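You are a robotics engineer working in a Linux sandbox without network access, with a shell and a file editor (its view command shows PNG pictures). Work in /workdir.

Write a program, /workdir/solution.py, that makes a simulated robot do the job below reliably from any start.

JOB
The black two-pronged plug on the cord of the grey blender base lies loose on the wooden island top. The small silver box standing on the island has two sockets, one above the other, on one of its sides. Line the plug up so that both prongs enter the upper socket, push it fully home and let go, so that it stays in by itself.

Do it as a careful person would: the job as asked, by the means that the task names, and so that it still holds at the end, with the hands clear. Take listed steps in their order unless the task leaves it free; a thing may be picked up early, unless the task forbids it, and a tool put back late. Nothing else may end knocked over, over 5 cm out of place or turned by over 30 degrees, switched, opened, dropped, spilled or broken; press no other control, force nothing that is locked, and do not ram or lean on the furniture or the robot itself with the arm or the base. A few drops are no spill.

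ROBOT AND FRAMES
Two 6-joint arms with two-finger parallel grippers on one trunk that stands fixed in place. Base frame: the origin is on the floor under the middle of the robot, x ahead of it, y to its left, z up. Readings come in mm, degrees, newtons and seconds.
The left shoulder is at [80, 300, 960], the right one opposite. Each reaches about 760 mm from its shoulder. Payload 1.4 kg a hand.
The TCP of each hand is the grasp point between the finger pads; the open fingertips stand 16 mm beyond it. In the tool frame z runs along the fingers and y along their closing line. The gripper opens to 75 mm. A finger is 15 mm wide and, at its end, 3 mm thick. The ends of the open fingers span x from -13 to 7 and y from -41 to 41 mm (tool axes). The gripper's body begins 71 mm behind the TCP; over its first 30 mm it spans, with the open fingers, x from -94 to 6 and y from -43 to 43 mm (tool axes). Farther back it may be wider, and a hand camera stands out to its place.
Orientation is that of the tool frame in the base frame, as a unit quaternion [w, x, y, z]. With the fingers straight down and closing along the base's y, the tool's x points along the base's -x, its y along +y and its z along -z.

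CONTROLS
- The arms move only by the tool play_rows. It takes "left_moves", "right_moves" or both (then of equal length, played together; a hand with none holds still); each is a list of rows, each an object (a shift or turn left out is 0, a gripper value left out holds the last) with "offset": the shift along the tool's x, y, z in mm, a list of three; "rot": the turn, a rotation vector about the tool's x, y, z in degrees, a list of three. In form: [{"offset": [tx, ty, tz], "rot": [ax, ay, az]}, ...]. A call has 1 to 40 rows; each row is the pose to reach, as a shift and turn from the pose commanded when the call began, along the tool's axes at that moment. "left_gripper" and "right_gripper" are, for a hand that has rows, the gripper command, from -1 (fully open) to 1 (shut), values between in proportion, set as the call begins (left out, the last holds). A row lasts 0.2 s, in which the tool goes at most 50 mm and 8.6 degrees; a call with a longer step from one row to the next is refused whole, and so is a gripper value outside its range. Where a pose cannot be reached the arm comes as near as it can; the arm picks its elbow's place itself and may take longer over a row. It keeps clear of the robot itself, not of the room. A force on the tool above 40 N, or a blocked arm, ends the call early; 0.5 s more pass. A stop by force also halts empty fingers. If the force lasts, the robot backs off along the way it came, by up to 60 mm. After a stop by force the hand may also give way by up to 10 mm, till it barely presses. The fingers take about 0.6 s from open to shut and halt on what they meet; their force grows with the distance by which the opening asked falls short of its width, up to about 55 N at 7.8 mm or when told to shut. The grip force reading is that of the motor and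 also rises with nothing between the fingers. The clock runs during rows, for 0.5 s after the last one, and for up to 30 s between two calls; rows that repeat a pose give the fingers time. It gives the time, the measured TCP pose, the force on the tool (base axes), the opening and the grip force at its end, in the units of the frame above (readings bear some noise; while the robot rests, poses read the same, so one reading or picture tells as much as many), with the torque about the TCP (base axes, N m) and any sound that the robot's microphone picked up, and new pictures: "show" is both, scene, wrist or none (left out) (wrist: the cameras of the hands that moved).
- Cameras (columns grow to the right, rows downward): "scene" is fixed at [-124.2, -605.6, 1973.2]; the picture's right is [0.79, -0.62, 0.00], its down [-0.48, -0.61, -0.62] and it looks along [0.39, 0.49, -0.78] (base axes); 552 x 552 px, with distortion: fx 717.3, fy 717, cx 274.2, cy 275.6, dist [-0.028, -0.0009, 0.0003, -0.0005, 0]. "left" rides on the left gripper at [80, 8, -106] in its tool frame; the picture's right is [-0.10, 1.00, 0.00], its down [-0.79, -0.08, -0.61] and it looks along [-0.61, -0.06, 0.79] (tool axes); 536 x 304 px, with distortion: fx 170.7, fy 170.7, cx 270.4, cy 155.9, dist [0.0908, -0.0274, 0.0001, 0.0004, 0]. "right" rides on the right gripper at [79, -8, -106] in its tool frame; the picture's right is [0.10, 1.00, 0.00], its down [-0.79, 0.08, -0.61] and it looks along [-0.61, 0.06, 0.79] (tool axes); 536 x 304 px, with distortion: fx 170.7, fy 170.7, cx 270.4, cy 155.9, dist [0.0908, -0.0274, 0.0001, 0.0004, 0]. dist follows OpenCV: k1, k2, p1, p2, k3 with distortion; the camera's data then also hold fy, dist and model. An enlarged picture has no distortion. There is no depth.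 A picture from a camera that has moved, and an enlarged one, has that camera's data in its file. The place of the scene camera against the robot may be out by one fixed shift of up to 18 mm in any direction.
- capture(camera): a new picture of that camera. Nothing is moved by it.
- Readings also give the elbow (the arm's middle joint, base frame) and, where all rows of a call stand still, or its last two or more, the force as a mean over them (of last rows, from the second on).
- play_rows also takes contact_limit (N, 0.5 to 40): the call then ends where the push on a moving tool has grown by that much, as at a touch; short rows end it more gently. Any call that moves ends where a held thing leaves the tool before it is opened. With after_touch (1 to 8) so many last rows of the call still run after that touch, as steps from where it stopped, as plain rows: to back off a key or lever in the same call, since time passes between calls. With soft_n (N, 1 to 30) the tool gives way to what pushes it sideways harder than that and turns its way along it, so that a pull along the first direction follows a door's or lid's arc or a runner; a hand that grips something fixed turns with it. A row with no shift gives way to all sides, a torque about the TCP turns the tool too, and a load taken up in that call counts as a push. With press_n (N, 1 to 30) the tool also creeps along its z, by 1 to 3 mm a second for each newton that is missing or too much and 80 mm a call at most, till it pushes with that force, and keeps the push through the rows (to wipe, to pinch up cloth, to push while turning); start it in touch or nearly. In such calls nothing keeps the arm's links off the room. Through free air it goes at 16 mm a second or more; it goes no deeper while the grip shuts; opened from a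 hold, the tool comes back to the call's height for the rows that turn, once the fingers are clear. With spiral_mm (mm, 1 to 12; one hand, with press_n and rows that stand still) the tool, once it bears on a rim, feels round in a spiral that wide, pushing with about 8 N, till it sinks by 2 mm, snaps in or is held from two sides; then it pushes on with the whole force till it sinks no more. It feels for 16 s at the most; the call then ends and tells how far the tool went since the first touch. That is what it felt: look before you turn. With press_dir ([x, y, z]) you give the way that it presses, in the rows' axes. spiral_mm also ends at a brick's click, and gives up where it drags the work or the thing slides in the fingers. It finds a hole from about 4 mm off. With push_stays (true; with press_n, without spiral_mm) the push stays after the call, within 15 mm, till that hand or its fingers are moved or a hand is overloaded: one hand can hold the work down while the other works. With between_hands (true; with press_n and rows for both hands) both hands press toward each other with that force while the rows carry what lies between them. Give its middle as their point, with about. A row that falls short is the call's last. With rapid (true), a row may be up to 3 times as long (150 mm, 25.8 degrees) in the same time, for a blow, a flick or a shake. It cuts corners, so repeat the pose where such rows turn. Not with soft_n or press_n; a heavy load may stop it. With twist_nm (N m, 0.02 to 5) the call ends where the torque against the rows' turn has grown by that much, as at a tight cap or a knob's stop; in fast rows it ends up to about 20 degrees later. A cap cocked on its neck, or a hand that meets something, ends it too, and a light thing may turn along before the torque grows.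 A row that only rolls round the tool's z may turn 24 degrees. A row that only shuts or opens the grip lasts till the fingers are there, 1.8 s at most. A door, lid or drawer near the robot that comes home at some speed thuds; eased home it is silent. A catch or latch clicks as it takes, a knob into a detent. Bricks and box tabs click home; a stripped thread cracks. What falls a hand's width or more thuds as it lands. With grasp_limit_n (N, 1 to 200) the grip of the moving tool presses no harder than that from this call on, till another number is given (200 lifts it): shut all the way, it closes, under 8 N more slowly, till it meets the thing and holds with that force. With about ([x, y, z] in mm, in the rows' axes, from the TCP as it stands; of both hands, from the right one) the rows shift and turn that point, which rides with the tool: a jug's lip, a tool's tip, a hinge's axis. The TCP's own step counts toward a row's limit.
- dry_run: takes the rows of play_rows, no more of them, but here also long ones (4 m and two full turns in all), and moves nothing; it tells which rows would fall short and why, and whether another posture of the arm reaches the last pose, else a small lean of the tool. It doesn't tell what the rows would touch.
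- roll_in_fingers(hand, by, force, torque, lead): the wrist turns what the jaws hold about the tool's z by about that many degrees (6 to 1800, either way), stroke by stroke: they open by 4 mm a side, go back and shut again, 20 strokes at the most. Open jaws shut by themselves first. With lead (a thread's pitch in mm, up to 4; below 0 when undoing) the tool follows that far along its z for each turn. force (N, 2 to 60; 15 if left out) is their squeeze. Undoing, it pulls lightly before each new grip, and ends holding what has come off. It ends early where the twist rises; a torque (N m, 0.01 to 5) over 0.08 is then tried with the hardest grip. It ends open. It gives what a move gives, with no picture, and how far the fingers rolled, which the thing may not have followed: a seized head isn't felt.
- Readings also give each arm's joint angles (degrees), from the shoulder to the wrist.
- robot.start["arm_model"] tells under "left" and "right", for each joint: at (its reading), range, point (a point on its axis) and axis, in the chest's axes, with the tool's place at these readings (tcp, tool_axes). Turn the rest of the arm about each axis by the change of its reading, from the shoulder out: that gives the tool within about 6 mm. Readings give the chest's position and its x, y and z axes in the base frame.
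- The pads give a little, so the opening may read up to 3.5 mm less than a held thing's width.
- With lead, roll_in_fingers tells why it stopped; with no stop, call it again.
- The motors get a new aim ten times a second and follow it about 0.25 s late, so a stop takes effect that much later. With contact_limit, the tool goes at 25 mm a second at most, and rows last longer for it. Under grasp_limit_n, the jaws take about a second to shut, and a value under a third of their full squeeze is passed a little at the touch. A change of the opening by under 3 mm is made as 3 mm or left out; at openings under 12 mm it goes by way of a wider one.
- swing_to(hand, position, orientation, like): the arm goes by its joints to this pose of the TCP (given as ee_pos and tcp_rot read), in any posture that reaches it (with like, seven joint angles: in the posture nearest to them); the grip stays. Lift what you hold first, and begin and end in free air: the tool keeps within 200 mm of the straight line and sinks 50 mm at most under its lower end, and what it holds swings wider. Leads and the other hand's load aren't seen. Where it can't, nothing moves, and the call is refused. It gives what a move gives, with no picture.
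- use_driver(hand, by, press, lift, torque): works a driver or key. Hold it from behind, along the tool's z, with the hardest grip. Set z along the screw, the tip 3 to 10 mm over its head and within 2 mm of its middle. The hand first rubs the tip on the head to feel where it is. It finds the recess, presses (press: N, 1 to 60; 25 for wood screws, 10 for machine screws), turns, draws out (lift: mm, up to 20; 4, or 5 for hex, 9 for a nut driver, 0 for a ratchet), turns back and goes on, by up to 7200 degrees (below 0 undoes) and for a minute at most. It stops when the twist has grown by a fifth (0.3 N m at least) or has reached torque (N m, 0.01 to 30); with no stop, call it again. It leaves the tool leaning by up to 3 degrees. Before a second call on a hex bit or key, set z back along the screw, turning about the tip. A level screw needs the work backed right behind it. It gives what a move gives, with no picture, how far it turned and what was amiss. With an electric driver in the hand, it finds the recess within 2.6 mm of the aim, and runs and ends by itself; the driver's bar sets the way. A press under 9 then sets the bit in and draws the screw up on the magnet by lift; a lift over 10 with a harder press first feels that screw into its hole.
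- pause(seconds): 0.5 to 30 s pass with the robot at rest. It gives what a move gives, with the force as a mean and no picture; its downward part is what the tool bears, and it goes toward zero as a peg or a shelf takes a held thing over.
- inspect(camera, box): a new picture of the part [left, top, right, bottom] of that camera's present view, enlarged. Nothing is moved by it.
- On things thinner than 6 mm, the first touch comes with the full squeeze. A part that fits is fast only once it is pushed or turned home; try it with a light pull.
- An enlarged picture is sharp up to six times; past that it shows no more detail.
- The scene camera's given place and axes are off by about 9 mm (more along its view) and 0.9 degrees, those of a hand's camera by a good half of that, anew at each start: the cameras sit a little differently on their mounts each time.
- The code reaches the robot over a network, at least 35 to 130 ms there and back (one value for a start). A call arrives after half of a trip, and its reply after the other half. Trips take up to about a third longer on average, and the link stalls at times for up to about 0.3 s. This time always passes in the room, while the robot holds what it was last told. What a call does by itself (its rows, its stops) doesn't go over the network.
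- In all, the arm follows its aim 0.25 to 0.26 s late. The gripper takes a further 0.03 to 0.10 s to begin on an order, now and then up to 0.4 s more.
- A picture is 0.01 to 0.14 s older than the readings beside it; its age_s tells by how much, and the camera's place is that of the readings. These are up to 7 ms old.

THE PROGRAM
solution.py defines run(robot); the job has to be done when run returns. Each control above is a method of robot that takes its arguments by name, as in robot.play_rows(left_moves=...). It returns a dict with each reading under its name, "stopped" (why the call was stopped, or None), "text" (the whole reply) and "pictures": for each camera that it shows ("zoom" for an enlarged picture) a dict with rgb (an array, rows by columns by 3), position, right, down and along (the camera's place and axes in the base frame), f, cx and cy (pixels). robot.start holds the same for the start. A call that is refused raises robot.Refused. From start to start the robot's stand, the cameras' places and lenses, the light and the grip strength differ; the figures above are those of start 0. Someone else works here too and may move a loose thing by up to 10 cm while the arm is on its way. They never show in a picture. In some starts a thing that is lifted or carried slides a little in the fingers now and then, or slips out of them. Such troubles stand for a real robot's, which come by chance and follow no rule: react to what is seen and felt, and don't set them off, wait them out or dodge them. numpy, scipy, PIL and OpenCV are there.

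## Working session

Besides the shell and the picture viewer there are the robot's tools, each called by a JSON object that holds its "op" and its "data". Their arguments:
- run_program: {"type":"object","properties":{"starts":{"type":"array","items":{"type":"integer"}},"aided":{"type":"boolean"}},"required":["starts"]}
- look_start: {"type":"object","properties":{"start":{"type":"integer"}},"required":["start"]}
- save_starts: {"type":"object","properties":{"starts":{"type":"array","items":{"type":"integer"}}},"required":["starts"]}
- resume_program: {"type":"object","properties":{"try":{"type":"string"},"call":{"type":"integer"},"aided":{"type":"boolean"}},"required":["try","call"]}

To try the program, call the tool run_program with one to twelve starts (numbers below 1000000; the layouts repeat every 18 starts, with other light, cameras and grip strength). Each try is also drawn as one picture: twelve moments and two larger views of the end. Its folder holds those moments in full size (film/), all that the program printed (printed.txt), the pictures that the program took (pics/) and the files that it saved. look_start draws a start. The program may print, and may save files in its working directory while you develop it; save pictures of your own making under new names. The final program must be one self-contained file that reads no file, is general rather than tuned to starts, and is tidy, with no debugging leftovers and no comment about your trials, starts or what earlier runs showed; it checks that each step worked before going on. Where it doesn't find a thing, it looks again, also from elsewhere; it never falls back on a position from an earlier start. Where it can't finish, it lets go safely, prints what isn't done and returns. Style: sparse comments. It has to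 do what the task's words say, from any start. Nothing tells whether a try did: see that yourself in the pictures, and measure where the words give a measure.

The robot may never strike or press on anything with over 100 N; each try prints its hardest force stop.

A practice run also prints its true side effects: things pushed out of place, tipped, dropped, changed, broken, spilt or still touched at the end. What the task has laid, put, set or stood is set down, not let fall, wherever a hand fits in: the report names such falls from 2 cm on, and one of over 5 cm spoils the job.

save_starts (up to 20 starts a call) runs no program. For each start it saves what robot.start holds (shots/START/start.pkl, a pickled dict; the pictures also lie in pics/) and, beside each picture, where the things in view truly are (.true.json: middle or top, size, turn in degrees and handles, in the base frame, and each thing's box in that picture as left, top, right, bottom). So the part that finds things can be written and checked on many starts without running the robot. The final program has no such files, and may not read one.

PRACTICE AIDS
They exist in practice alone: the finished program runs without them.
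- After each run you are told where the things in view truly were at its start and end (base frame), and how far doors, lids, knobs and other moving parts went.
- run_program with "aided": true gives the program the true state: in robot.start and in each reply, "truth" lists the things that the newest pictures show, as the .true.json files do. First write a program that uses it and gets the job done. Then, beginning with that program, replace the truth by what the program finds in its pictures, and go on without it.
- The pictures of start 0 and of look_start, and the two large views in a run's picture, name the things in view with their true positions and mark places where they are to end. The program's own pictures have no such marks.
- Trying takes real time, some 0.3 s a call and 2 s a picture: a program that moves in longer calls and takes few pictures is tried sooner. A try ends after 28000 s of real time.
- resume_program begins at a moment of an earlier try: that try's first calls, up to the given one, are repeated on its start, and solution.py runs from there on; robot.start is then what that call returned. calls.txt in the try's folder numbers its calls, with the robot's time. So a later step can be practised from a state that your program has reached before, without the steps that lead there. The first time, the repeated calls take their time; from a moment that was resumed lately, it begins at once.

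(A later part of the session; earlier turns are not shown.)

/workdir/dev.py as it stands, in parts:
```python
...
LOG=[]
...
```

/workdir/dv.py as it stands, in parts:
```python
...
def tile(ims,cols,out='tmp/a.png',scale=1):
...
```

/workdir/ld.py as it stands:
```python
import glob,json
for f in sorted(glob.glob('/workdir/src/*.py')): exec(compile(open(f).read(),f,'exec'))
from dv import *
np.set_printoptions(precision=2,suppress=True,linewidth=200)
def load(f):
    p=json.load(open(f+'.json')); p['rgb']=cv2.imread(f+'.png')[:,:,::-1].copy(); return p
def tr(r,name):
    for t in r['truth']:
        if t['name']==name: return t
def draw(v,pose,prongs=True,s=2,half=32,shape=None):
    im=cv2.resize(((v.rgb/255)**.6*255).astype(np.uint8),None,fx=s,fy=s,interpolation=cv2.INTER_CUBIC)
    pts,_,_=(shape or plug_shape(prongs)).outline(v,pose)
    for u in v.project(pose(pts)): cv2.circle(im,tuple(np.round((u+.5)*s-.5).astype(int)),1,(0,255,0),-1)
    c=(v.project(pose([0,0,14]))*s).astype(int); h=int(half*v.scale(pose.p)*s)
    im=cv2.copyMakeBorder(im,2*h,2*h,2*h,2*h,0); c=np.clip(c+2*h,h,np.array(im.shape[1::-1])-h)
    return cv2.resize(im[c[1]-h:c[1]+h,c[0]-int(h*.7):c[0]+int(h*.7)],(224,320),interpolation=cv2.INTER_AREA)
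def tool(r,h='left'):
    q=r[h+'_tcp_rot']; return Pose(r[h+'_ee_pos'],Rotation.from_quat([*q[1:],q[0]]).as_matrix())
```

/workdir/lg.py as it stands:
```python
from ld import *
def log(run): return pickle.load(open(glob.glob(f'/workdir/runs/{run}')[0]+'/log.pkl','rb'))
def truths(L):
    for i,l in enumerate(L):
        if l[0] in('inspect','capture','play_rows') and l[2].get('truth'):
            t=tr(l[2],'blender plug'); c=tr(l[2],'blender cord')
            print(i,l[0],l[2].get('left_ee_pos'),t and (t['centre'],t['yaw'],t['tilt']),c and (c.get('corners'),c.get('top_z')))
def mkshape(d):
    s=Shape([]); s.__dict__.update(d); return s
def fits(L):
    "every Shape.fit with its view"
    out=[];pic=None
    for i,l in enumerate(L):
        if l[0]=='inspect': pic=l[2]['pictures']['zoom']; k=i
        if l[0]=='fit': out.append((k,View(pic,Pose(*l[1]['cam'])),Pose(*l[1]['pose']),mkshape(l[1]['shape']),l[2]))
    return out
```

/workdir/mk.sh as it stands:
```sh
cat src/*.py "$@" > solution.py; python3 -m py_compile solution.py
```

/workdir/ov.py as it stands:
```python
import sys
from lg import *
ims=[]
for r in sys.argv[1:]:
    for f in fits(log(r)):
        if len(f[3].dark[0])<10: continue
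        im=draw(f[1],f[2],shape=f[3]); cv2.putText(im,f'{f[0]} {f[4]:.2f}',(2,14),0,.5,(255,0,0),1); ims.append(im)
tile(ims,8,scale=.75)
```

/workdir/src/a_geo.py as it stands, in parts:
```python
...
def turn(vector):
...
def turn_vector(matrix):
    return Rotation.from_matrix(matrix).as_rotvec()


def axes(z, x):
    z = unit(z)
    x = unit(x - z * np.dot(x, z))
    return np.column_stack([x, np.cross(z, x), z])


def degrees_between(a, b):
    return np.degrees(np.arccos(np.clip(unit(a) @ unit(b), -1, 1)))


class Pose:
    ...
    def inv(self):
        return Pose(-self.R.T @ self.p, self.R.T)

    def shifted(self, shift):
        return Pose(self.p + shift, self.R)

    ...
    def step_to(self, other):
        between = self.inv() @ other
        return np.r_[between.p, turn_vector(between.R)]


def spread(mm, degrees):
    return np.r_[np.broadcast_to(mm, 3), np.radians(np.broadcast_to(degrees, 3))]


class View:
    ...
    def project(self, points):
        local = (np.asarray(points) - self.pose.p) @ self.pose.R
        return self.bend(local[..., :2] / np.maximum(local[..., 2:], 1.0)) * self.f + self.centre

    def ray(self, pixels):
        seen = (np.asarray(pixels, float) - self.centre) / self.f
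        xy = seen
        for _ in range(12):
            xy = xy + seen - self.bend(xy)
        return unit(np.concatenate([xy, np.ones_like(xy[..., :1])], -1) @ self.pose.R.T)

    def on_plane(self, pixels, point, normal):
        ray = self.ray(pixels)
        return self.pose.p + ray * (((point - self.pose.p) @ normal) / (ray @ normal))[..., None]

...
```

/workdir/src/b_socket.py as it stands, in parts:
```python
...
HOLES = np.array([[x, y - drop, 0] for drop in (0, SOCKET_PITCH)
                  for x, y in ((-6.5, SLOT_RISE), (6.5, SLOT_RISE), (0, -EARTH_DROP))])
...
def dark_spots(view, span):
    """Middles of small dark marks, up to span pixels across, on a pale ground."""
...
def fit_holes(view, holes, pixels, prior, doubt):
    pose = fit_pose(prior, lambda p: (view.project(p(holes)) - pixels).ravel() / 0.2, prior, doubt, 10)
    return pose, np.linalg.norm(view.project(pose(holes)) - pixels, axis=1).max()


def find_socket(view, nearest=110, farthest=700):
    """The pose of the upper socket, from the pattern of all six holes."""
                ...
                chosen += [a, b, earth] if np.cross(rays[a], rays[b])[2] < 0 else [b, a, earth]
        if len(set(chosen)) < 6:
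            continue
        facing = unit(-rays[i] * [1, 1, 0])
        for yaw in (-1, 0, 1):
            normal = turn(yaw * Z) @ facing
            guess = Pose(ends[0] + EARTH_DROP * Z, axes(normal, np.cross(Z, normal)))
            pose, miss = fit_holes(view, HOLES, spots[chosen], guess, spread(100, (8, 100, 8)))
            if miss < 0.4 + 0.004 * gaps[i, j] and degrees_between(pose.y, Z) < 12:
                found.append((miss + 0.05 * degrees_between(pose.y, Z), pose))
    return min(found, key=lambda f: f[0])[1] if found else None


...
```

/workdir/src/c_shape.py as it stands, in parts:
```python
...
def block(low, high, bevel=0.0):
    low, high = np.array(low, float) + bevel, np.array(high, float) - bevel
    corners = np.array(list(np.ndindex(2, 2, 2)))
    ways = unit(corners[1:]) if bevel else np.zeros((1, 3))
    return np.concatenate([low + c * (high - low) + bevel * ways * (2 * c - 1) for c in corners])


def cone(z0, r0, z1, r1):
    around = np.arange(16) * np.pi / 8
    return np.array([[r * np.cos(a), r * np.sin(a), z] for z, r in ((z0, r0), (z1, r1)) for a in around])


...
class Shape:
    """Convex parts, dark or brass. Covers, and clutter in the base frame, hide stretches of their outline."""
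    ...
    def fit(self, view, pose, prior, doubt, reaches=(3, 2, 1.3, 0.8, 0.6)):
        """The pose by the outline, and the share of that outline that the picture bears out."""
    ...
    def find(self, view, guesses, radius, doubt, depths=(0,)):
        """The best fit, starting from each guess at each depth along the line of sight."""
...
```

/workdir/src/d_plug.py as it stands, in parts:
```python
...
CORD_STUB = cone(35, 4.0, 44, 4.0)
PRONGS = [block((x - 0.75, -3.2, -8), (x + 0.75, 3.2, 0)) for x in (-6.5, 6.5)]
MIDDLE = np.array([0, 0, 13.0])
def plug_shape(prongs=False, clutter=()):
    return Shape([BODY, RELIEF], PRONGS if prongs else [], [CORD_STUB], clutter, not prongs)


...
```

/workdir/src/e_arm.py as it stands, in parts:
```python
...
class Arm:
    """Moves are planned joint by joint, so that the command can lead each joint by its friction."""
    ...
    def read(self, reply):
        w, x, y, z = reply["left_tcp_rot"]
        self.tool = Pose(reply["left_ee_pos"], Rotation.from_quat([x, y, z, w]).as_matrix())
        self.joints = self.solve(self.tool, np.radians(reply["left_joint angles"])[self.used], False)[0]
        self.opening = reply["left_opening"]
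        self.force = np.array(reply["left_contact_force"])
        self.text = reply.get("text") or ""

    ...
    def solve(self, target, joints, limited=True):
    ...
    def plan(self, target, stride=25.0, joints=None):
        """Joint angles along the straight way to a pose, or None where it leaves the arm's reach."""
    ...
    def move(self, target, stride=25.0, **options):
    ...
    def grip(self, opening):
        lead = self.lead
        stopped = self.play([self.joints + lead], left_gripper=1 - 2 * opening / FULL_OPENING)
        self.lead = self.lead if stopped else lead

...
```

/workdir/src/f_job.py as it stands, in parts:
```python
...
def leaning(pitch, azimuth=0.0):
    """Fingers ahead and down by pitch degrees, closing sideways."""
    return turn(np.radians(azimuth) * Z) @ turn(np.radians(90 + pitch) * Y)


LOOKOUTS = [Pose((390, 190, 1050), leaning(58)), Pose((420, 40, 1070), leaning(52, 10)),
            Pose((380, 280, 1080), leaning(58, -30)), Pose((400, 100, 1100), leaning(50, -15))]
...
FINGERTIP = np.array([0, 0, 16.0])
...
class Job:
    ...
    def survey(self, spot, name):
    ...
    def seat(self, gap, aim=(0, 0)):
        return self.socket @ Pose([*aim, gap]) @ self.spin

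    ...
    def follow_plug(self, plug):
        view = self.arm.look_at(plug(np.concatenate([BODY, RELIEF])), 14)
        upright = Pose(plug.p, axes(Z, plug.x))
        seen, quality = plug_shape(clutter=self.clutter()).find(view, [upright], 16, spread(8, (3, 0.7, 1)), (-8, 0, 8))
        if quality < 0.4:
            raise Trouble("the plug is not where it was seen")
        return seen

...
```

View /workdir/tmp/a.png

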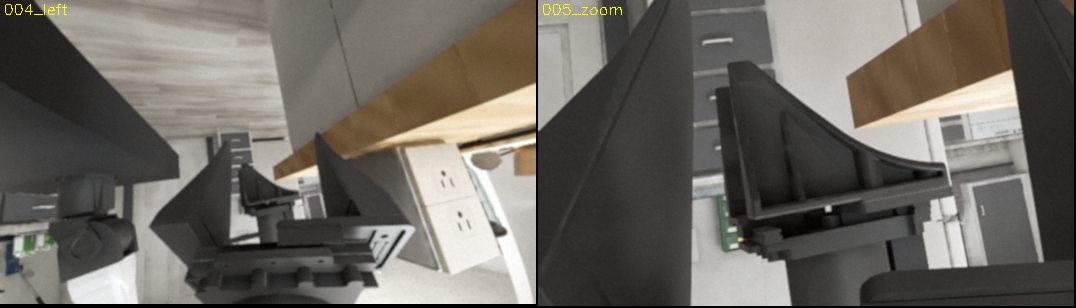

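View /workdir/start0/pics/000_scene.png

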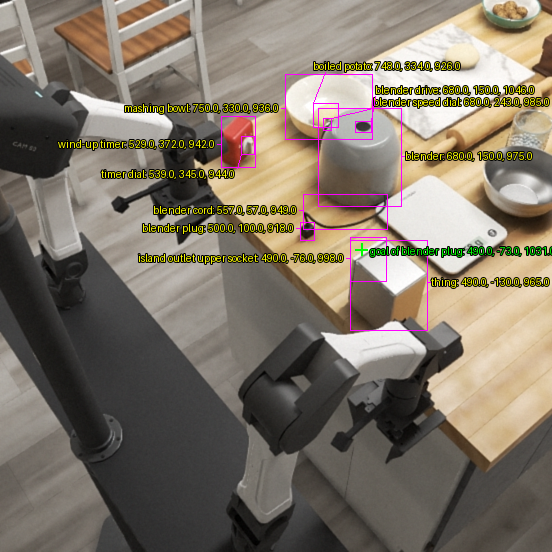

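```bash
cd /workdir && cat > t10.py <<'EOF'
from lg import *
L=log('014*'); st=L[0][2]; TR=tool(st,'right')
v=View(load('runs/014_start0/pics/005_zoom'))
px=np.array([[729,64],[750,61],[765,85],[790,108],[820,128],[850,143],[880,155],[910,162],[943,166],[948,183],[750,217],[738,130]],float)-[538,0]
for side in(-1,1):
    P=v.on_plane(px,TR([0,side*41,0]),TR.y); print(side,TR.inv()(v.pose.p)); print(TR.inv()(P)[:,[0,2]].T.round(0))
class R: pass
for s in (0,2,1):
    r=R(); r.start=pickle.load(open(f'shots/{s}/start.pkl','rb')); a=Arm(r)
    dx={0:0,2:50,1:100}[s]
    plug=Pose([500+dx,100,900]); seat=Pose([490+dx,-72.5,989],turn(-np.pi/2*X))
    for b in (5,10,14,18,22,26,30,45):
        g=Pose([0,0,11]-leaning(b)@FINGERTIP,leaning(b))
        q=a.plan(LOOKOUTS[0])[-1]; out=[]
        for pose in plug.shifted([-70,0,75]),plug,plug.shifted(35*Z),seat.shifted(70*Y),seat,seat.shifted(-25*Y):
            p=a.plan(pose@g,60,q)
            if p is None: out.append('X'); q=a.solve(pose@g,q)[0]; continue
            q=p[-1]; out.append(str(int(np.degrees(np.minimum(q-a.limits[0],a.limits[1]-q)).min())))
        print(dx,b,out,np.degrees(q).round(0))
print(np.degrees(a.limits))
print([t for t in json.load(open('shots/0/pics/000_scene.true.json'))if 'plug' in t['name'] or 'cord' in t['name'] or 'socket' in t['name']] if isinstance(json.load(open('shots/0/pics/000_scene.true.json')),list) else open('shots/0/pics/000_scene.true.json').read()[:1500])
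EOF
python3 t10.py
```

```text
Traceback (most recent call last):
  File "/workdir/t10.py", line 2, in <module>
    L=log('014*'); st=L[0][2]; TR=tool(st,'right')
  File "/workdir/lg.py", line 2, in log
    def log(run): return pickle.load(open(glob.glob(f'/workdir/runs/{run}')[0]+'/log.pkl','rb'))
                                     ~~~~^^^^^^^^^^^^^^^^^^^^^^^^^^^^^^^^^^^^^^^^^^^^^^^^^^^^^^
FileNotFoundError: [Errno 2] No such file or directory: '/workdir/runs/014_start0/log.pkl'
```

```bash
cd /workdir && sed -i "s|^L=log('014\*'); st=L\[0\]\[2\];|st=pickle.load(open('shots/0/start.pkl','rb'));|" t10.py && python3 t10.py
```

```text
-1 [ 41.43 365.67 -43.26]
[[  -5.  -19.  -28.  -44.  -63.  -83. -103. -124. -147. -150.  -16.  -10.]
 [  29.   31.   15.   -0.  -14.  -24.  -33.  -39.  -43.  -54.  -66.  -13.]]
1 [ 41.43 365.67 -43.26]
[[   4.   -7.  -14.  -27.  -42.  -58.  -74.  -90. -109. -111.   -4.    0.]
 [  14.   16.    3.   -9.  -20.  -28.  -35.  -40.  -43.  -52.  -62.  -19.]]
0 5 ['26', '18', '27', '15', '22', '24'] [ 52.  35. 117. -62. 137.  90.]
0 10 ['31', '30', '38', '15', '21', '23'] [ 50.  34. 119. -63. 130.  90.]
0 14 ['34', '38', '41', '15', '20', '22'] [ 49.  33. 121. -64. 125.  90.]
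0 18 ['38', '41', '45', '14', '20', '22'] [ 47.  32. 122. -64. 119.  90.]
0 22 ['43', '45', '48', '14', '19', '21'] [ 45.  32. 123. -65. 113.  90.]
0 26 ['47', '49', '53', '14', '19', '21'] [ 43.  32. 123. -65. 107.  90.]
0 30 ['51', '53', '57', '15', '19', '21'] [ 41.  32. 123. -65. 101.  90.]
0 45 ['53', '65', '62', '17', '21', '23'] [ 34.  33. 120. -63.  79.  90.]
50 5 ['35', '22', '30', '20', '26', '26'] [ 47.  40. 108. -57. 132.  90.]
50 10 ['38', '34', '42', '19', '25', '26'] [ 45.  39. 110. -58. 125.  90.]
50 14 ['42', '43', '51', '19', '25', '26'] [ 44.  38. 111. -59. 120.  90.]
50 18 ['46', '52', '55', '19', '24', '26'] [ 42.  37. 112. -59. 114.  90.]
50 22 ['50', '55', '58', '19', '24', '26'] [ 40.  37. 112. -60. 108.  90.]
50 26 ['54', '59', '59', '20', '24', '26'] [ 39.  37. 113. -60. 103.  90.]
50 30 ['56', '61', '61', '20', '24', '26'] [ 37.  37. 112. -60.  97.  90.]
50 45 ['53', '66', '59', '23', '26', '26'] [ 31.  40. 108. -58.  76.  90.]
100 5 ['38', '28', '35', '25', '26', '26'] [ 43.  45.  96. -52. 128.  90.]
100 10 ['48', '39', '46', '25', '26', '26'] [ 41.  44.  98. -53. 121.  90.]
100 14 ['51', '47', '54', '25', '26', '26'] [ 39.  44. 100. -53. 115.  90.]
100 18 ['55', '56', '60', '25', '26', '26'] [ 38.  44. 100. -54. 110.  90.]
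100 22 ['56', '61', '61', '25', '26', '26'] [ 36.  43. 100. -54. 104.  90.]
100 26 ['58', '62', '62', '25', '26', '26'] [ 35.  44. 100. -54.  99.  90.]
100 30 ['60', '63', '63', '26', '26', '26'] [ 33.  44. 100. -54.  93.  90.]
100 45 ['52', '61', '54', '26', '26', '26'] [ 28.  47.  94. -51.  73.  90.]
[[-146.5  -86.5    3.5  -86.5    3.5 -116.5]
 [ 171.5  116.5  173.5   86.5  176.5  116.5]]
{"time_s": 0.0, "things": [{"name": "blender plug", "centre": [500.0, 100.0, 918.0], "size": [24.0, 20.0, 36.0], "yaw": -179.0, "tilt": 0, "foot_top_z": [900.0, 936.0], "box": [300, 222, 314, 240]}, {"name": "island outlet upper socket", "centre": [490.0, -76.0, 998.0], "size": [76.0, 60.0, 7.0], "yaw": -180.0, "tilt": 90, "foot_top_z": [968.0, 1028.0], "box": [350, 237, 386, 281]}, {"name": "wind-up timer", "centre": [529.0, 372.0, 942.0], "size": [80.0, 45.0, 85.0], "yaw": 20.0, "tilt": 0, "foot_top_z": [900.0, 985.0], "box": [221, 116, 255, 167]}, {"name": "timer dial", "centre": [539.0, 345.0, 944.0], "handles": [[541.0, 339.0, 944.0]], "moves": "turns", "axis": [-0.34, 0.94, 0.0], "pivot": [537.0, 351.0, 944.0], "now": 0.0, "shut_open": [0.0, 300.0], "box": [241, 136, 254, 154]}, {"name": "thing", "centre": [490.0, -130.0, 965.0], "size": [79.0, 99.0, 130.0], "yaw": -180.0, "tilt": 0, "foot_top_z": [900.0, 1030.0], "box": [350, 240, 427, 330]}, {"name": "blender cord", "centre": [557.0, 57.0, 949.0], "corners": [[665.0, 51.0, 922.0], [680.0, 72.0, 930.0], [491.0, 99.0, 967.0], [489.0, 53.0, 980.0]], "top_z": 987.0, "box": [303, 194, 387, 229]}, {"name": "blender speed dial", "centre": [680.0, 243.0, 985.0], "handles": [[680.0, 242.0, 985.0]], "moves": "turns", "axis": [0.0, -1.0, -0.06], "pivot": [680.0, 231.0, 984.0], "now": 0.0, "shut_open": [0.0, 120.0], "box": [323, 118, 331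, 130]}, {"name": "blender", "centre": [680.0, 150.0, 975.0], "size": [170.0, 170.0, 150.0], "
```

```bash
cd /workdir && cat > t9.py <<'EOF'
from lg import *
ims=[]
for n in('005_start0/pics/022','005_start0/pics/025','007_start0/pics/036','007_start0/pics/056'):
    v=View(load(f'runs/{n}_zoom')); print(v.f,v.centre,v.pose.p,v.pose.z)
    im=((v.rgb/255)**.5*255).astype(np.uint8).copy()
    sp=dark_spots(v,7*v.f[0]/90); print(sp.round(0).tolist())
    for u in sp: cv2.circle(im,tuple(u.round().astype(int)),2,(0,255,0),-1)
    ims.append(im)
tile(ims,2,scale=1.3)
EOF
python3 t9.py
```

```text
[771.1 771.1] [269.7 183.8] [364.   75.6 978. ] [ 0.97 -0.23  0.05]
[[79.0, 184.0], [331.0, 257.0], [88.0, 274.0]]
[520. 520.] [280.7 271.6] [363.1  13.8 976.6] [ 0.97 -0.23  0.06]
[[99.0, 35.0], [409.0, 73.0], [443.0, 79.0], [402.0, 97.0], [256.0, 97.0], [295.0, 103.0], [263.0, 119.0], [407.0, 165.0], [399.0, 188.0]]
[1024.1 1024.1] [329.1 380.9] [364.9   1.7 976.7] [ 0.97 -0.23  0.06]
[[287.0, 109.0], [363.0, 117.0], [513.0, 213.0]]
[1022.9 1022.9] [323.2 274.6] [362.4 -16.8 977.9] [ 0.98 -0.21  0.05]
[[461.0, 152.0], [109.0, 268.0]]
```

View /workdir/tmp/a.png

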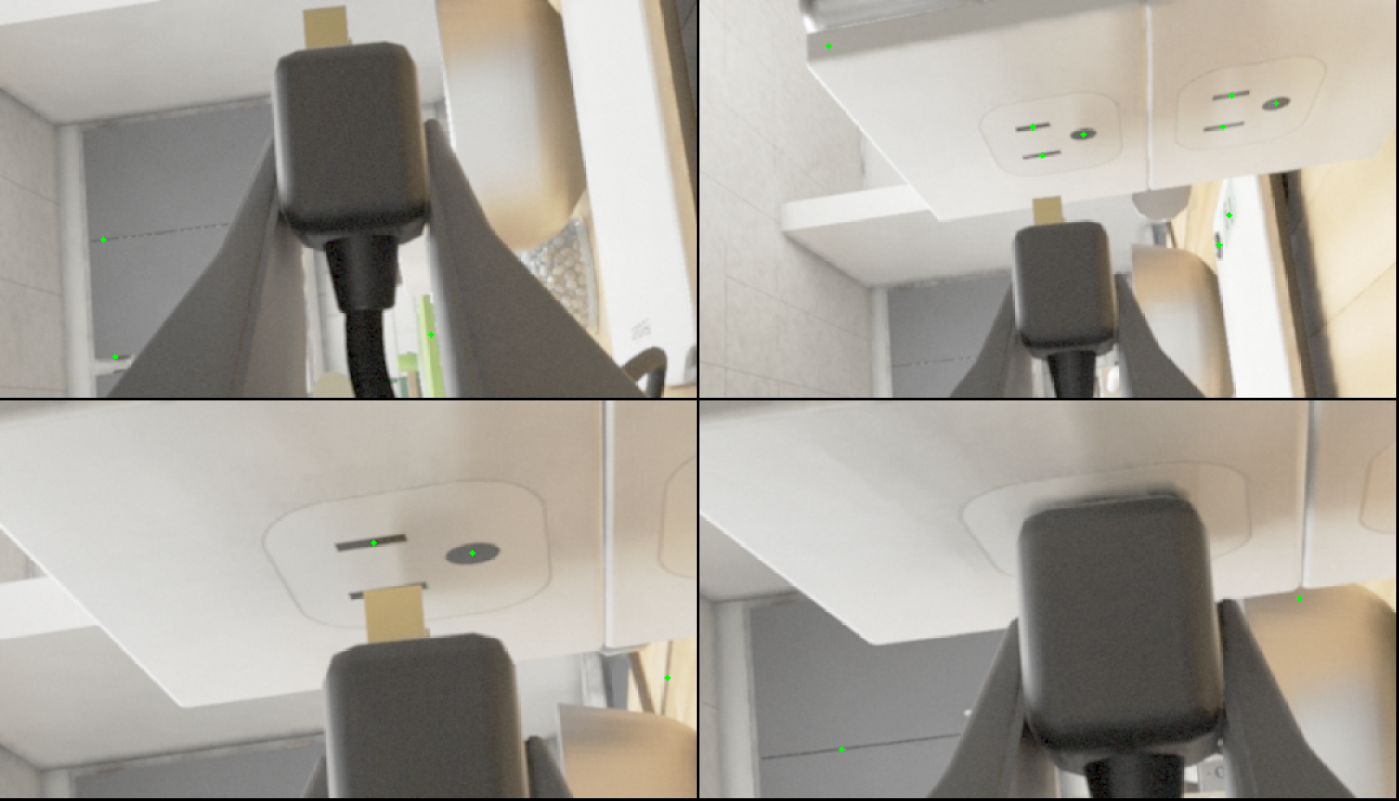

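```bash
cd /workdir && cat > t9.py <<'EOF'
from lg import *
v=View(load(f'runs/005_start0/pics/025_zoom'))
sp=dark_spots(v,7*v.f[0]/90)
px=sp[[6,4,5,3,1,2]]; print(px)
g=Pose([490,-72,989],axes(Y,-X))
for order in ([0,1,2,3,4,5],[1,0,2,4,3,5]):
    pose,miss=fit_holes(v,HOLES,px[order],g,spread(100,(8,100,8)))
    print(pose.p,miss,degrees_between(pose.y,Z),pose.z); print((v.project(pose(HOLES))-px[order]).T)
    print(pose.inv()(v.on_plane(px[order],pose.p,pose.z)).T)
print(find_socket(v,90,300))
EOF
python3 t9.py
```

```text
[[263.16 118.52]
 [256.25  97.25]
 [294.89 102.75]
 [402.17  96.91]
 [409.39  72.66]
 [443.42  79.27]]
[497.61 -67.81 984.71] 1.0179054960376026 3.103975213825176 [ 0.06  1.   -0.04]
[[-0.4   0.01  0.38  1.   -0.17 -0.02]
 [ 0.12 -0.08 -0.01 -0.19  0.06  0.07]]
[[ -6.46   6.46   0.03  -6.52   6.52   0.04]
 [  2.87   3.01  -7.29 -38.71 -39.04 -49.4 ]
 [  0.     0.     0.    -0.     0.     0.  ]]
[503.18 -71.3  984.5 ] 11.36706901336155 17.33880834654533 [ 0.82  0.55 -0.17]
[[11.37 -6.21  0.03 -4.07  0.01  0.02]
 [-0.    0.13 -0.19  1.99  0.   -0.05]]
[[ -7.82   6.99   0.12  -7.34   6.5    0.03]
 [  7.21   0.89  -7.42 -40.08 -39.   -49.4 ]
 [ -0.     0.    -0.    -0.    -0.    -0.  ]]
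None
```

```bash
cd /workdir && python3 - <<'EOF'
import re
p='src/b_socket.py'; s=open(p).read()
s=s.replace("miss < 0.4 + 0.004 * gaps[i, j]","miss < 0.5 + 0.008 * gaps[i, j]")
open(p,'w').write(s)
p='src/d_plug.py'; s=open(p).read()
s=s.replace("block((x - 0.75, -3.2, -8), (x + 0.75, 3.2, 0))","block((x - 0.75, -6.2, -7.5), (x + 0.75, 0.2, 0))")
open(p,'w').write(s)
EOF
cat > x2.py <<'EOF'

def _truth(r):
    t={x['name']:x for x in r.capture(camera='scene')['truth']}
    p=t['blender plug']; c=t['blender cord']
    return p['centre'],p['yaw'],p['tilt'],c['corners'][2:],c['top_z']
def _run(robot):
    j=Job(robot); arm=j.arm
    arm.move(arm.tool.shifted(90 * Z))
    j.socket = j.survey(j.spot_socket, "socket")
    plug=j.survey(j.spot_plug, "plug")
    N=lambda *a: LOG.append(('note','##',a))
    for b,op,xs in (20,36,(-12,-4,0,4,8,12)),(25,36,(-12,-8,-4,0,4,8)),(20,0,(-20,-16,-12,-8,-4)):
        g=Pose([0,0,11]-leaning(b)@FINGERTIP,leaning(b))
        arm.move(plug@g.shifted([-60,0,75]),15)
        arm.grip(52)
        plug=j.follow_plug(plug)
        arm.move(plug@g.shifted([-35,0,45]),15)
        plug=j.follow_plug(plug)
        plug=Pose(plug.p,axes(Z,plug.x))
        arm.grip(op)
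        arm.move(plug@g.shifted([-28,0,2]),10)
        for x in xs:
            arm.move(plug@g.shifted([x,0,0]),10)
            t=_truth(robot); N(b,op,'tip',np.round(plug.inv()(arm.tool(FINGERTIP)),1).tolist(),*t)
            if t[2]>8: break
        arm.move(plug@g.shifted([-35,0,10]),10)
EOF
sh mk.sh dev.py x2.py
```

```text
(no output)
```

{"op": "run_program", "data": {"starts": [0,1,2], "aided": true}}

```text
start 0: the program ran to its end; ended at 50 s after 60 calls; force stops 0; side effects: none; picture: runs/015_start0/film.png
truly, at the start (base frame, mm): blender plug middle [500.0, 100.0, 918.0], turned -179.0 degrees; island outlet upper socket middle [490.0, -76.0, 998.0], turned -180.0 degrees; wind-up timer middle [529.0, 372.0, 942.0], turned 20.0 degrees; timer dial middle [539.0, 345.0, 944.0], turned to 0.0 degrees (shut 0.0, open 300.0); thing middle [490.0, -130.0, 965.0], turned -180.0 degrees; blender cord middle [557.0, 57.0, 949.0]; blender speed dial middle [680.0, 243.0, 985.0], turned to 0.0 degrees (shut 0.0, open 120.0); blender middle [680.0, 150.0, 975.0], turned -180.0 degrees; blender drive middle [680.0, 150.0, 1046.0], turned to -0.0 degrees (shut 0.0, open 180.0); boiled potato middle [748.0, 334.0, 926.0]; mashing bowl middle [750.0, 330.0, 936.0], turned 180.0 degrees
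truly, at the end (base frame, mm): blender plug middle [519.0, 102.0, 920.0], turned 176.0 degrees; island outlet upper socket middle [490.0, -76.0, 998.0], turned -180.0 degrees; blender cord middle [560.0, 58.0, 949.0]; blender middle [680.0, 150.0, 975.0], turned -180.0 degrees; thing middle [490.0, -130.0, 965.0], turned -180.0 degrees; blender drive middle [680.0, 150.0, 1046.0], turned to -0.0 degrees (shut 0.0, open 180.0); timer dial middle [539.0, 345.0, 944.0], turned to 0.0 degrees (shut 0.0, open 300.0); blender speed dial middle [680.0, 243.0, 985.0], turned to 0.0 degrees (shut 0.0, open 120.0); wind-up timer middle [529.0, 372.0, 942.0], turned 20.0 degrees; kitchen scale middle [720.0, -50.0, 909.0], turned 0.0 degrees; mashing bowl middle [750.0, 330.0, 936.0], turned 180.0 degrees; boiled potato middle [748.0, 334.0, 926.0]; kitchen scale tare button middle [775.0, -136.0, 919.0], slid to -0.0 (shut 0.0, open 2.0)
truly, parts that move: timer dial turns from 0 (shut) to 300 (open) degrees: 0 at the start, 0 to 0 on the way, 0 at the end; blender speed dial turns from 0 (shut) to 120 (open) degrees: 0 at the start, 0 to 0 on the way, 0 at the end; blender drive turns from 0 (shut) to 180 (open) degrees: -0 at the start, -0 to -0 on the way, -0 at the end; kitchen scale tare button slides from 0 (shut) to 2 (open) mm: -0 at the start, -0 to -0 on the way, -0 at the end

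start 1: the program ran to its end; ended at 52 s after 65 calls; force stops 0; side effects: none; picture: runs/015_start1/film.png
truly, at the start (base frame, mm): blender plug middle [600.0, 100.0, 918.0], turned -179.0 degrees; island outlet upper socket middle [590.0, -76.0, 998.0], turned -180.0 degrees; wind-up timer middle [629.0, 372.0, 942.0], turned 20.0 degrees; timer dial middle [639.0, 345.0, 944.0], turned to 0.0 degrees (shut 0.0, open 300.0); thing middle [590.0, -130.0, 965.0], turned -180.0 degrees; blender cord middle [657.0, 57.0, 949.0]; blender middle [780.0, 150.0, 975.0], turned -180.0 degrees; blender drive middle [780.0, 150.0, 1046.0], turned to -0.0 degrees (shut 0.0, open 180.0)
truly, at the end (base frame, mm): blender plug middle [617.0, 100.0, 920.0], turned 171.0 degrees; island outlet upper socket middle [590.0, -76.0, 998.0], turned -180.0 degrees; blender cord middle [660.0, 57.0, 949.0]; blender middle [780.0, 150.0, 975.0], turned -180.0 degrees; thing middle [590.0, -130.0, 965.0], turned -180.0 degrees; timer dial middle [639.0, 345.0, 944.0], turned to 0.0 degrees (shut 0.0, open 300.0); blender drive middle [780.0, 150.0, 1046.0], turned to -0.0 degrees (shut 0.0, open 180.0); blender speed dial middle [780.0, 243.0, 985.0], turned to 0.0 degrees (shut 0.0, open 120.0); wind-up timer middle [629.0, 372.0, 942.0], turned 20.0 degrees; kitchen scale middle [820.0, -50.0, 909.0], turned 0.0 degrees; mashing bowl middle [850.0, 330.0, 936.0], turned 180.0 degrees; kitchen scale tare button middle [875.0, -136.0, 919.0], slid to -0.0 (shut 0.0, open 2.0)
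truly, parts that move: timer dial turns from 0 (shut) to 300 (open) degrees: 0 at the start, 0 to 0 on the way, 0 at the end; blender drive turns from 0 (shut) to 180 (open) degrees: -0 at the start, -0 to -0 on the way, -0 at the end; blender speed dial turns from 0 (shut) to 120 (open) degrees: 0 at the start, 0 to 0 on the way, 0 at the end; kitchen scale tare button slides from 0 (shut) to 2 (open) mm: -0 at the start, -0 to -0 on the way, -0 at the end

start 2: the program ran to its end; ended at 48 s after 57 calls; force stops 0; side effects: none; picture: runs/015_start2/film.png
truly, at the start (base frame, mm): blender plug middle [550.0, 100.0, 918.0], turned -179.0 degrees; island outlet upper socket middle [540.0, -76.0, 998.0], turned -180.0 degrees; wind-up timer middle [579.0, 372.0, 942.0], turned 20.0 degrees; timer dial middle [589.0, 345.0, 944.0], turned to 0.0 degrees (shut 0.0, open 300.0); thing middle [540.0, -130.0, 965.0], turned -180.0 degrees; blender cord middle [607.0, 57.0, 949.0]; blender speed dial middle [730.0, 243.0, 985.0], turned to 0.0 degrees (shut 0.0, open 120.0); blender middle [730.0, 150.0, 975.0], turned -180.0 degrees; blender drive middle [730.0, 150.0, 1046.0], turned to -0.0 degrees (shut 0.0, open 180.0); boiled potato middle [798.0, 334.0, 926.0]; mashing bowl middle [800.0, 330.0, 936.0], turned 180.0 degrees
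truly, at the end (base frame, mm): blender plug middle [571.0, 101.0, 920.0], turned 169.0 degrees; island outlet upper socket middle [540.0, -76.0, 998.0], turned -180.0 degrees; blender cord middle [611.0, 58.0, 949.0]; blender middle [730.0, 150.0, 975.0], turned -180.0 degrees; thing middle [540.0, -130.0, 965.0], turned -180.0 degrees; blender drive middle [730.0, 150.0, 1046.0], turned to -0.0 degrees (shut 0.0, open 180.0); timer dial middle [589.0, 345.0, 944.0], turned to 0.0 degrees (shut 0.0, open 300.0); blender speed dial middle [730.0, 243.0, 985.0], turned to 0.0 degrees (shut 0.0, open 120.0); wind-up timer middle [579.0, 372.0, 942.0], turned 20.0 degrees; kitchen scale middle [770.0, -50.0, 909.0], turned 0.0 degrees; mashing bowl middle [800.0, 330.0, 936.0], turned 180.0 degrees; boiled potato middle [798.0, 334.0, 926.0]; kitchen scale tare button middle [825.0, -136.0, 919.0], slid to -0.0 (shut 0.0, open 2.0)
truly, parts that move: timer dial turns from 0 (shut) to 300 (open) degrees: 0 at the start, 0 to 0 on the way, 0 at the end; blender speed dial turns from 0 (shut) to 120 (open) degrees: 0 at the start, 0 to 0 on the way, 0 at the end; blender drive turns from 0 (shut) to 180 (open) degrees: -0 at the start, -0 to -0 on the way, -0 at the end; kitchen scale tare button slides from 0 (shut) to 2 (open) mm: -0 at the start, -0 to -0 on the way, -0 at the end
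```

```bash
cd /workdir && for s in 0 1 2; do echo == $s; grep -v '^move\|^grip' runs/015_start$s/notes.txt | cut -c1-170; done
```

```text
== 0
calibrate True 0.78 [83.0, 7.7, -110.3, -28.2, -31.4, 92.1]
spot_socket [491.2, -71.1, 993.3, -3.1, -130.2, -121.3]
spot_plug [505.3, 89.4, 883.8, -3.8, 2.5, 2.7] 0.84
follow_plug [513.1, 95.7, 885.1, -2.4, 1.2, 0.7] 0.72 [500.0, 100.0, 918.0, -179.0, 0]
follow_plug [516.3, 99.1, 887.5, -2.8, -0.0, -0.0] 0.81 [500.0, 100.0, 918.0, -179.0, 0]
## 20 36 tip [-11.7, -0.6, 13.6] [500.0, 100.0, 918.0] -179.0 0 [[491.0, 99.0, 967.0], [489.0, 53.0, 980.0]] 987.0
## 20 36 tip [-3.6, 0.4, 10.7] [500.0, 100.0, 918.0] -179.0 0 [[491.0, 99.0, 967.0], [489.0, 53.0, 980.0]] 987.0
## 20 36 tip [0.5, -0.3, 10.9] [501.0, 100.0, 918.0] -179.0 2 [[494.0, 99.0, 968.0], [494.0, 47.0, 977.0]] 988.0
## 20 36 tip [3.5, -0.6, 12.0] [502.0, 100.0, 919.0] -180.0 5 [[497.0, 99.0, 969.0], [496.0, 46.0, 977.0]] 989.0
## 20 36 tip [9.1, 0.1, 13.3] [504.0, 101.0, 920.0] 176.0 11 [[505.0, 100.0, 964.0], [499.0, 46.0, 978.0]] 991.0
follow_plug [514.7, 96.1, 884.9, -2.5, 0.9, 1.9] 0.72 [501.0, 100.0, 918.0, 180.0, 0]
follow_plug [516.2, 100.2, 887.0, -2.8, 1.1, 0.3] 0.79 [501.0, 100.0, 918.0, 180.0, 0]
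## 25 36 tip [-11.8, 0.6, 11.2] [501.0, 100.0, 918.0] 180.0 0 [[492.0, 100.0, 967.0], [489.0, 53.0, 980.0]] 987.0
## 25 36 tip [-8.1, -0.0, 11.2] [502.0, 100.0, 918.0] 180.0 2 [[494.0, 99.0, 968.0], [494.0, 47.0, 976.0]] 988.0
## 25 36 tip [-3.8, -0.4, 11.6] [503.0, 100.0, 919.0] 180.0 5 [[498.0, 99.0, 969.0], [496.0, 46.0, 976.0]] 988.0
## 25 36 tip [0.7, -0.8, 13.1] [505.0, 101.0, 920.0] 177.0 9 [[504.0, 99.0, 963.0], [499.0, 46.0, 977.0]] 990.0
follow_plug [517.3, 96.1, 885.5, -1.7, 1.2, 1.8] 0.7 [502.0, 101.0, 918.0, 179.0, 0]
follow_plug [518.2, 100.1, 887.6, -2.6, -0.2, -0.6] 0.82 [502.0, 101.0, 918.0, 179.0, 0]
## 20 0 tip [-20.7, 0.4, 9.9] [503.0, 101.0, 918.0] 180.0 0 [[494.0, 101.0, 967.0], [490.0, 54.0, 980.0]] 987.0
## 20 0 tip [-15.9, -0.7, 11.4] [508.0, 101.0, 918.0] 179.0 2 [[494.0, 100.0, 973.0], [494.0, 50.0, 978.0]] 987.0
## 20 0 tip [-12.2, -0.1, 11.9] [512.0, 101.0, 919.0] 178.0 4 [[496.0, 100.0, 973.0], [494.0, 50.0, 978.0]] 987.0
## 20 0 tip [-7.8, 0.2, 10.5] [516.0, 102.0, 919.0] 177.0 8 [[497.0, 101.0, 973.0], [494.0, 51.0, 977.0]] 986.0
## 20 0 tip [-4.1, 0.0, 10.9] [519.0, 102.0, 920.0] 176.0 11 [[498.0, 102.0, 972.0], [494.0, 52.0, 976.0]] 985.0
== 1
calibrate True 0.7 [83.3, 6.8, -109.8, -27.7, -31.8, 91.8]
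spot_socket [585.2, -67.2, 970.8, -3.7, -125.9, -128.0]
spot_plug [609.2, 102.6, 875.4, 1.4, 1.5, 0.9] 0.83
follow_plug [611.4, 103.0, 888.9, 0.9, 0.8, 0.2] 0.72 [600.0, 100.0, 918.0, -179.0, 0]
follow_plug [612.8, 103.7, 890.3, 0.7, -0.0, 0.6] 0.81 [600.0, 100.0, 918.0, -179.0, 0]
## 20 36 tip [-12.5, -0.3, 10.5] [600.0, 100.0, 918.0] -179.0 0 [[591.0, 99.0, 967.0], [589.0, 53.0, 980.0]] 987.0
## 20 36 tip [-3.0, -0.9, 13.5] [600.0, 100.0, 918.0] -179.0 0 [[591.0, 99.0, 967.0], [590.0, 52.0, 980.0]] 988.0
## 20 36 tip [0.1, -0.6, 12.2] [601.0, 100.0, 918.0] -179.0 2 [[594.0, 99.0, 968.0], [594.0, 47.0, 977.0]] 988.0
## 20 36 tip [4.2, -0.3, 11.2] [602.0, 100.0, 919.0] -179.0 5 [[598.0, 99.0, 969.0], [596.0, 46.0, 978.0]] 990.0
## 20 36 tip [8.7, 0.9, 12.1] [604.0, 101.0, 920.0] 176.0 9 [[603.0, 100.0, 970.0], [598.0, 47.0, 980.0]] 991.0
follow_plug [610.2, 103.6, 889.3, 0.9, 0.9, -0.2] 0.71 [601.0, 100.0, 918.0, -180.0, 0]
follow_plug [613.5, 104.7, 890.4, 0.9, 1.3, -0.0] 0.74 [601.0, 100.0, 918.0, -180.0, 0]
## 25 36 tip [-11.2, -0.1, 12.2] [601.0, 100.0, 918.0] -180.0 0 [[592.0, 100.0, 967.0], [589.0, 53.0, 980.0]] 988.0
## 25 36 tip [-8.8, -0.8, 11.1] [602.0, 100.0, 918.0] -180.0 1 [[593.0, 100.0, 968.0], [594.0, 47.0, 976.0]] 988.0
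## 25 36 tip [-2.5, -0.7, 13.2] [603.0, 100.0, 919.0] -180.0 4 [[599.0, 99.0, 969.0], [596.0, 47.0, 978.0]] 990.0
## 25 36 tip [-0.0, 0.0, 11.6] [603.0, 100.0, 919.0] -180.0 7 [[602.0, 99.0, 970.0], [598.0, 47.0, 979.0]] 991.0
## 25 36 tip [3.5, -0.3, 10.7] [604.0, 100.0, 920.0] 180.0 10 [[606.0, 100.0, 963.0], [599.0, 47.0, 978.0]] 991.0
follow_plug [611.4, 103.1, 888.7, 0.9, 1.2, -0.4] 0.69 [601.0, 100.0, 918.0, 180.0, 0]
follow_plug [614.1, 104.5, 890.2, 1.0, -0.0, 0.3] 0.8 [601.0, 100.0, 918.0, 180.0, 0]
## 20 0 tip [-19.8, 0.2, 11.1] [603.0, 100.0, 918.0] 180.0 0 [[593.0, 100.0, 967.0], [590.0, 53.0, 980.0]] 987.0
## 20 0 tip [-16.7, -1.2, 11.0] [605.0, 100.0, 918.0] 178.0 0 [[596.0, 100.0, 967.0], [594.0, 49.0, 978.0]] 987.0
## 20 0 tip [-11.3, -0.5, 11.7] [611.0, 100.0, 918.0] 174.0 2 [[597.0, 100.0, 973.0], [594.0, 50.0, 978.0]] 987.0
## 20 0 tip [-7.9, 1.6, 10.4] [614.0, 100.0, 919.0] 173.0 4 [[598.0, 100.0, 973.0], [594.0, 51.0, 977.0]] 987.0
## 20 0 tip [-4.3, -0.4, 10.9] [618.0, 100.0, 919.0] 171.0 6 [[599.0, 101.0, 973.0], [594.0, 51.0, 977.0]] 986.0
== 2
calibrate True 0.69 [82.5, 9.1, -108.7, -28.1, -31.1, 91.5]
spot_socket [552.2, -68.5, 1001.9, -3.5, 129.0, 124.9]
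spot_plug [571.5, 96.5, 900.7, -1.8, -2.3, 3.2] 0.92
follow_plug [557.4, 93.0, 905.6, -3.0, -0.4, 4.1] 0.78 [550.0, 100.0, 918.0, -179.0, 0]
follow_plug [557.6, 96.3, 906.0, -3.4, -0.6, 2.7] 0.83 [550.0, 100.0, 918.0, -179.0, 0]
## 20 36 tip [-11.1, -1.1, 10.3] [550.0, 100.0, 918.0] -179.0 0 [[541.0, 99.0, 967.0], [539.0, 53.0, 980.0]] 987.0
## 20 36 tip [-4.8, 0.3, 11.3] [551.0, 100.0, 919.0] -180.0 4 [[546.0, 101.0, 969.0], [545.0, 49.0, 979.0]] 990.0
## 20 36 tip [1.1, -2.0, 13.0] [553.0, 100.0, 920.0] 178.0 9 [[552.0, 99.0, 970.0], [549.0, 46.0, 980.0]] 991.0
follow_plug [558.6, 92.8, 905.9, -3.1, -0.4, 3.3] 0.78 [551.0, 100.0, 918.0, -180.0, 0]
follow_plug [558.4, 96.6, 905.4, -3.3, 0.6, 2.2] 0.8 [551.0, 100.0, 918.0, -180.0, 0]
## 25 36 tip [-12.0, 0.5, 12.3] [552.0, 100.0, 919.0] -180.0 3 [[546.0, 99.0, 969.0], [546.0, 47.0, 979.0]] 990.0
## 25 36 tip [-7.0, -1.0, 12.0] [553.0, 100.0, 920.0] 179.0 8 [[551.0, 98.0, 970.0], [548.0, 45.0, 978.0]] 990.0
## 25 36 tip [-4.4, -1.1, 13.2] [555.0, 100.0, 920.0] 176.0 11 [[555.0, 99.0, 964.0], [550.0, 45.0, 979.0]] 991.0
follow_plug [560.8, 94.7, 905.5, -2.0, -0.3, 3.6] 0.68 [551.0, 101.0, 918.0, 176.0, 0]
follow_plug [558.6, 97.8, 906.0, -2.8, -0.8, -0.4] 0.77 [551.0, 101.0, 918.0, 176.0, 0]
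## 20 0 tip [-22.1, -0.7, 10.4] [553.0, 101.0, 918.0] 178.0 0 [[544.0, 101.0, 967.0], [540.0, 54.0, 980.0]] 987.0
## 20 0 tip [-16.7, -0.1, 9.5] [559.0, 101.0, 918.0] 177.0 1 [[546.0, 100.0, 973.0], [544.0, 50.0, 978.0]] 987.0
## 20 0 tip [-11.5, -1.3, 13.2] [564.0, 102.0, 919.0] 176.0 5 [[548.0, 101.0, 973.0], [544.0, 51.0, 978.0]] 987.0
## 20 0 tip [-8.3, 1.5, 9.0] [567.0, 101.0, 919.0] 173.0 7 [[548.0, 101.0, 973.0], [544.0, 52.0, 977.0]] 986.0
## 20 0 tip [-3.8, 0.7, 10.5] [572.0, 101.0, 920.0] 171.0 9 [[552.0, 102.0, 972.0], [545.0, 53.0, 978.0]] 986.0
```

```bash
cd /workdir && cat > t11.py <<'EOF'
from lg import *
for s in (0,1,2):
    L=log(f'015_start{s}'); st=L[0][2]; m0=tool(st).inv()@View(st['pictures']['left']).pose
    F=fits(L); mount=F[0][2].inv()@F[0][1].pose
    print(s,'given',m0.p,'est',mount.p,'rot',np.degrees(m0.step_to(mount)[3:]))
    n=[l for l in L if l[0]=='note' and l[1]=='spot_socket'][0][2]; so=Pose(n[:3],turn(np.radians(n[3:])))
    W=Pose([490,-72.5,989],axes(Y,-X))@so.inv()
    cam=W(F[1][1].pose.p); p=W(F[1][2].p); print(' cam',cam,'plug',p,'ratio',np.linalg.norm(p-cam)/np.linalg.norm([500,100,900]-cam))
EOF
python3 t11.py; python3 ov.py '015_start0' '015_start2'
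```

```text
0 given [  78.51    8.58 -105.35] est [  82.97    7.7  -110.32] rot [ 0.25 -0.2   0.28]
 cam [ 254.7   189.53 1100.97] plug [509.33  95.29 891.91] ratio 1.0399335319397351
1 given [  78.57    7.41 -105.6 ] est [  83.3     6.77 -109.8 ] rot [ 0.11 -0.59 -0.32]
 cam [ 155.77  184.99 1100.62] plug [513.27  96.23 891.63] ratio 1.0395778696173448
2 given [  79.4     8.91 -105.77] est [  82.51    9.1  -108.68] rot [ 0.32  0.08 -0.34]
 cam [ 208.47  197.52 1101.99] plug [509.81  95.25 892.54] ratio 1.035706285221911
```

View /workdir/tmp/a.png

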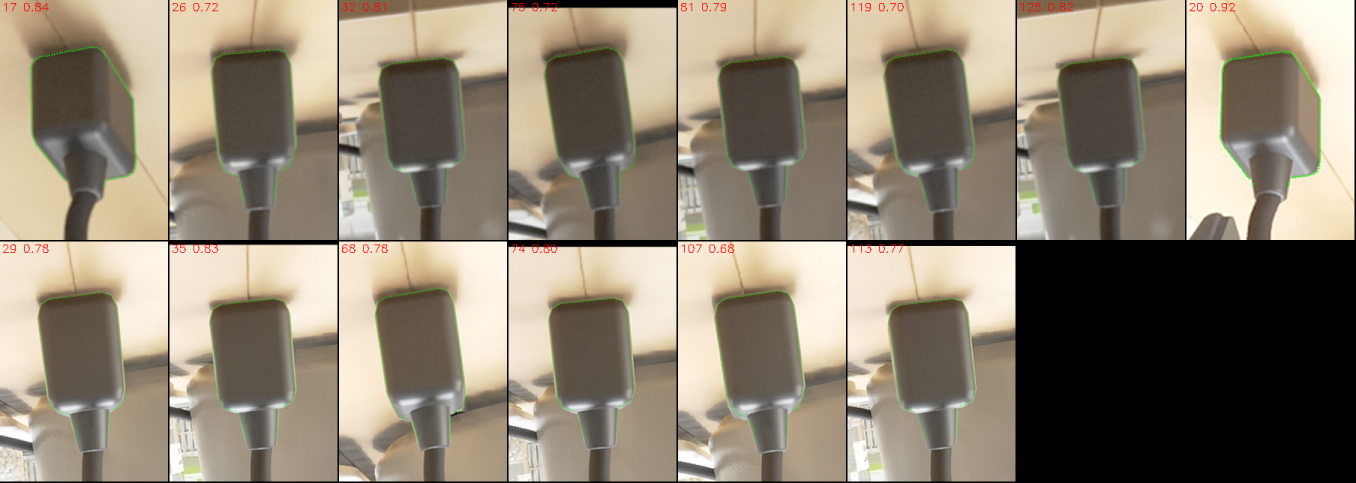

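```bash
cd /workdir && cat > t12.py <<'EOF'
from lg import *
import time
V=[];LOOK=[]
for s in (0,1,2):
    L=log(f'015_start{s}'); F=fits(L)
    n=[l for l in L if l[0]=='note' and l[1]=='spot_socket'][0][2]; so=Pose(n[:3],turn(np.radians(n[3:])))
    W=Pose([490,-72.5,989],axes(Y,-X))@so.inv()
    LOOK.append((F[1][1],F[1][2],W))
    V+=[(f[1],f[2],False) for f in F[1:4]]
for n in('005_start0/pics/022','005_start0/pics/025'):
    v=View(load(f'runs/{n}_zoom'))
    g=Pose(v.pose.p+v.ray(np.array([272.,45]) if '022' in n else np.array([279.,178]))*138,turn(-np.pi/2*X))
    p,q=plug_shape(True).find(v,[g],8,spread(10,5),(-6,0,6)); print(p.p,np.degrees(turn_vector(p.R@g.R.T)),q); V.append((v,p,True))
def mk(P,hand):
    a,b,h,bev,r0,r1,top,py,pw,pl,z0=P
    return Shape([block((-a,-b,z0),(a,b,h),bev),cone(h,r0,top,r1)],[block((x-.75,py-pw,-pl),(x+.75,py+pw,0)) for x in(-6.5,6.5)] if hand else [],[CORD_STUB],(),not hand)
def score(P,upd=False,sub=None):
    t=[]
    for i,(v,p,hand) in enumerate(V):
        if sub and not hand: continue
        p2,q=mk(P,hand).fit(v,p,p,spread(20,5),(1.0,.6,.6)); t.append(q)
        if upd: V[i]=(v,p2,hand)
    return np.mean(t)
P=np.array([12,10,26,3,5.5,4,36,-3,3.2,7.5,0])/1.038
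best=score(P,True); print(best)
for step in (.5,.25,.25,.12):
    for k in (0,2,3,4,5,6,7,8,9):
        sub=k>6; best=score(P,sub=sub)
        for sg in (1,-1):
            imp=False
            while True:
                Q=P.copy(); Q[k]+=sg*step; sc=score(Q,sub=sub)
                if sc>best+1e-4: P,best,imp=Q,sc,True
                else: break
            if imp: break
    print(P,score(P,True),flush=True)
for v,p,W in LOOK:
    p,q=mk(P,False).fit(v,p,p,spread(40,5)); cam=W(v.pose.p); print(q,W(p.p),np.linalg.norm(W(p.p)-cam)/np.linalg.norm([500,100,900]-cam))
tile([draw(v,p,shape=mk(P,h)) for v,p,h in V],6)
for v,p,h in V[-2:]: print(p.p,np.degrees(turn_vector(p.R@g.R.T)))
EOF
time python3 t12.py
```

```text
[485.41  24.15 982.87] [-1.44 -4.76 -1.4 ] 0.4014908225550154
[507.8  -48.01 983.95] [ 0.53 -0.18 -0.37] 0.636989648723726
0.7608073753855193
[11.56  9.63 25.05  3.39  5.3   3.85 35.18 -2.39  3.08  6.73  0.  ] 0.8094521945196557
[11.56  9.63 25.05  3.39  5.3   3.85 35.43 -2.39  3.08  6.73  0.  ] 0.8107306539932764
[11.56  9.63 25.05  3.64  5.3   3.85 34.93 -2.39  3.08  6.98  0.  ] 0.8115563822950986
[11.68  9.63 25.29  3.52  5.3   3.85 34.93 -2.63  3.08  6.74  0.  ] 0.813533593341155
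0.8755234780801747 [496.97  99.86 901.72] 0.9900880491703902
0.8686843297804552 [496.43 100.38 901.25] 0.9908922373283218
0.9496735361083712 [495.2  100.21 902.41] 0.9859178297771075
[480.06  26.26 982.94] [-1.94 -6.16 -0.4 ]
[501.77 -45.58 983.87] [-0.1  -1.06  0.77]
real	0m8.169s
user	0m8.233s
sys	0m0.136s
```

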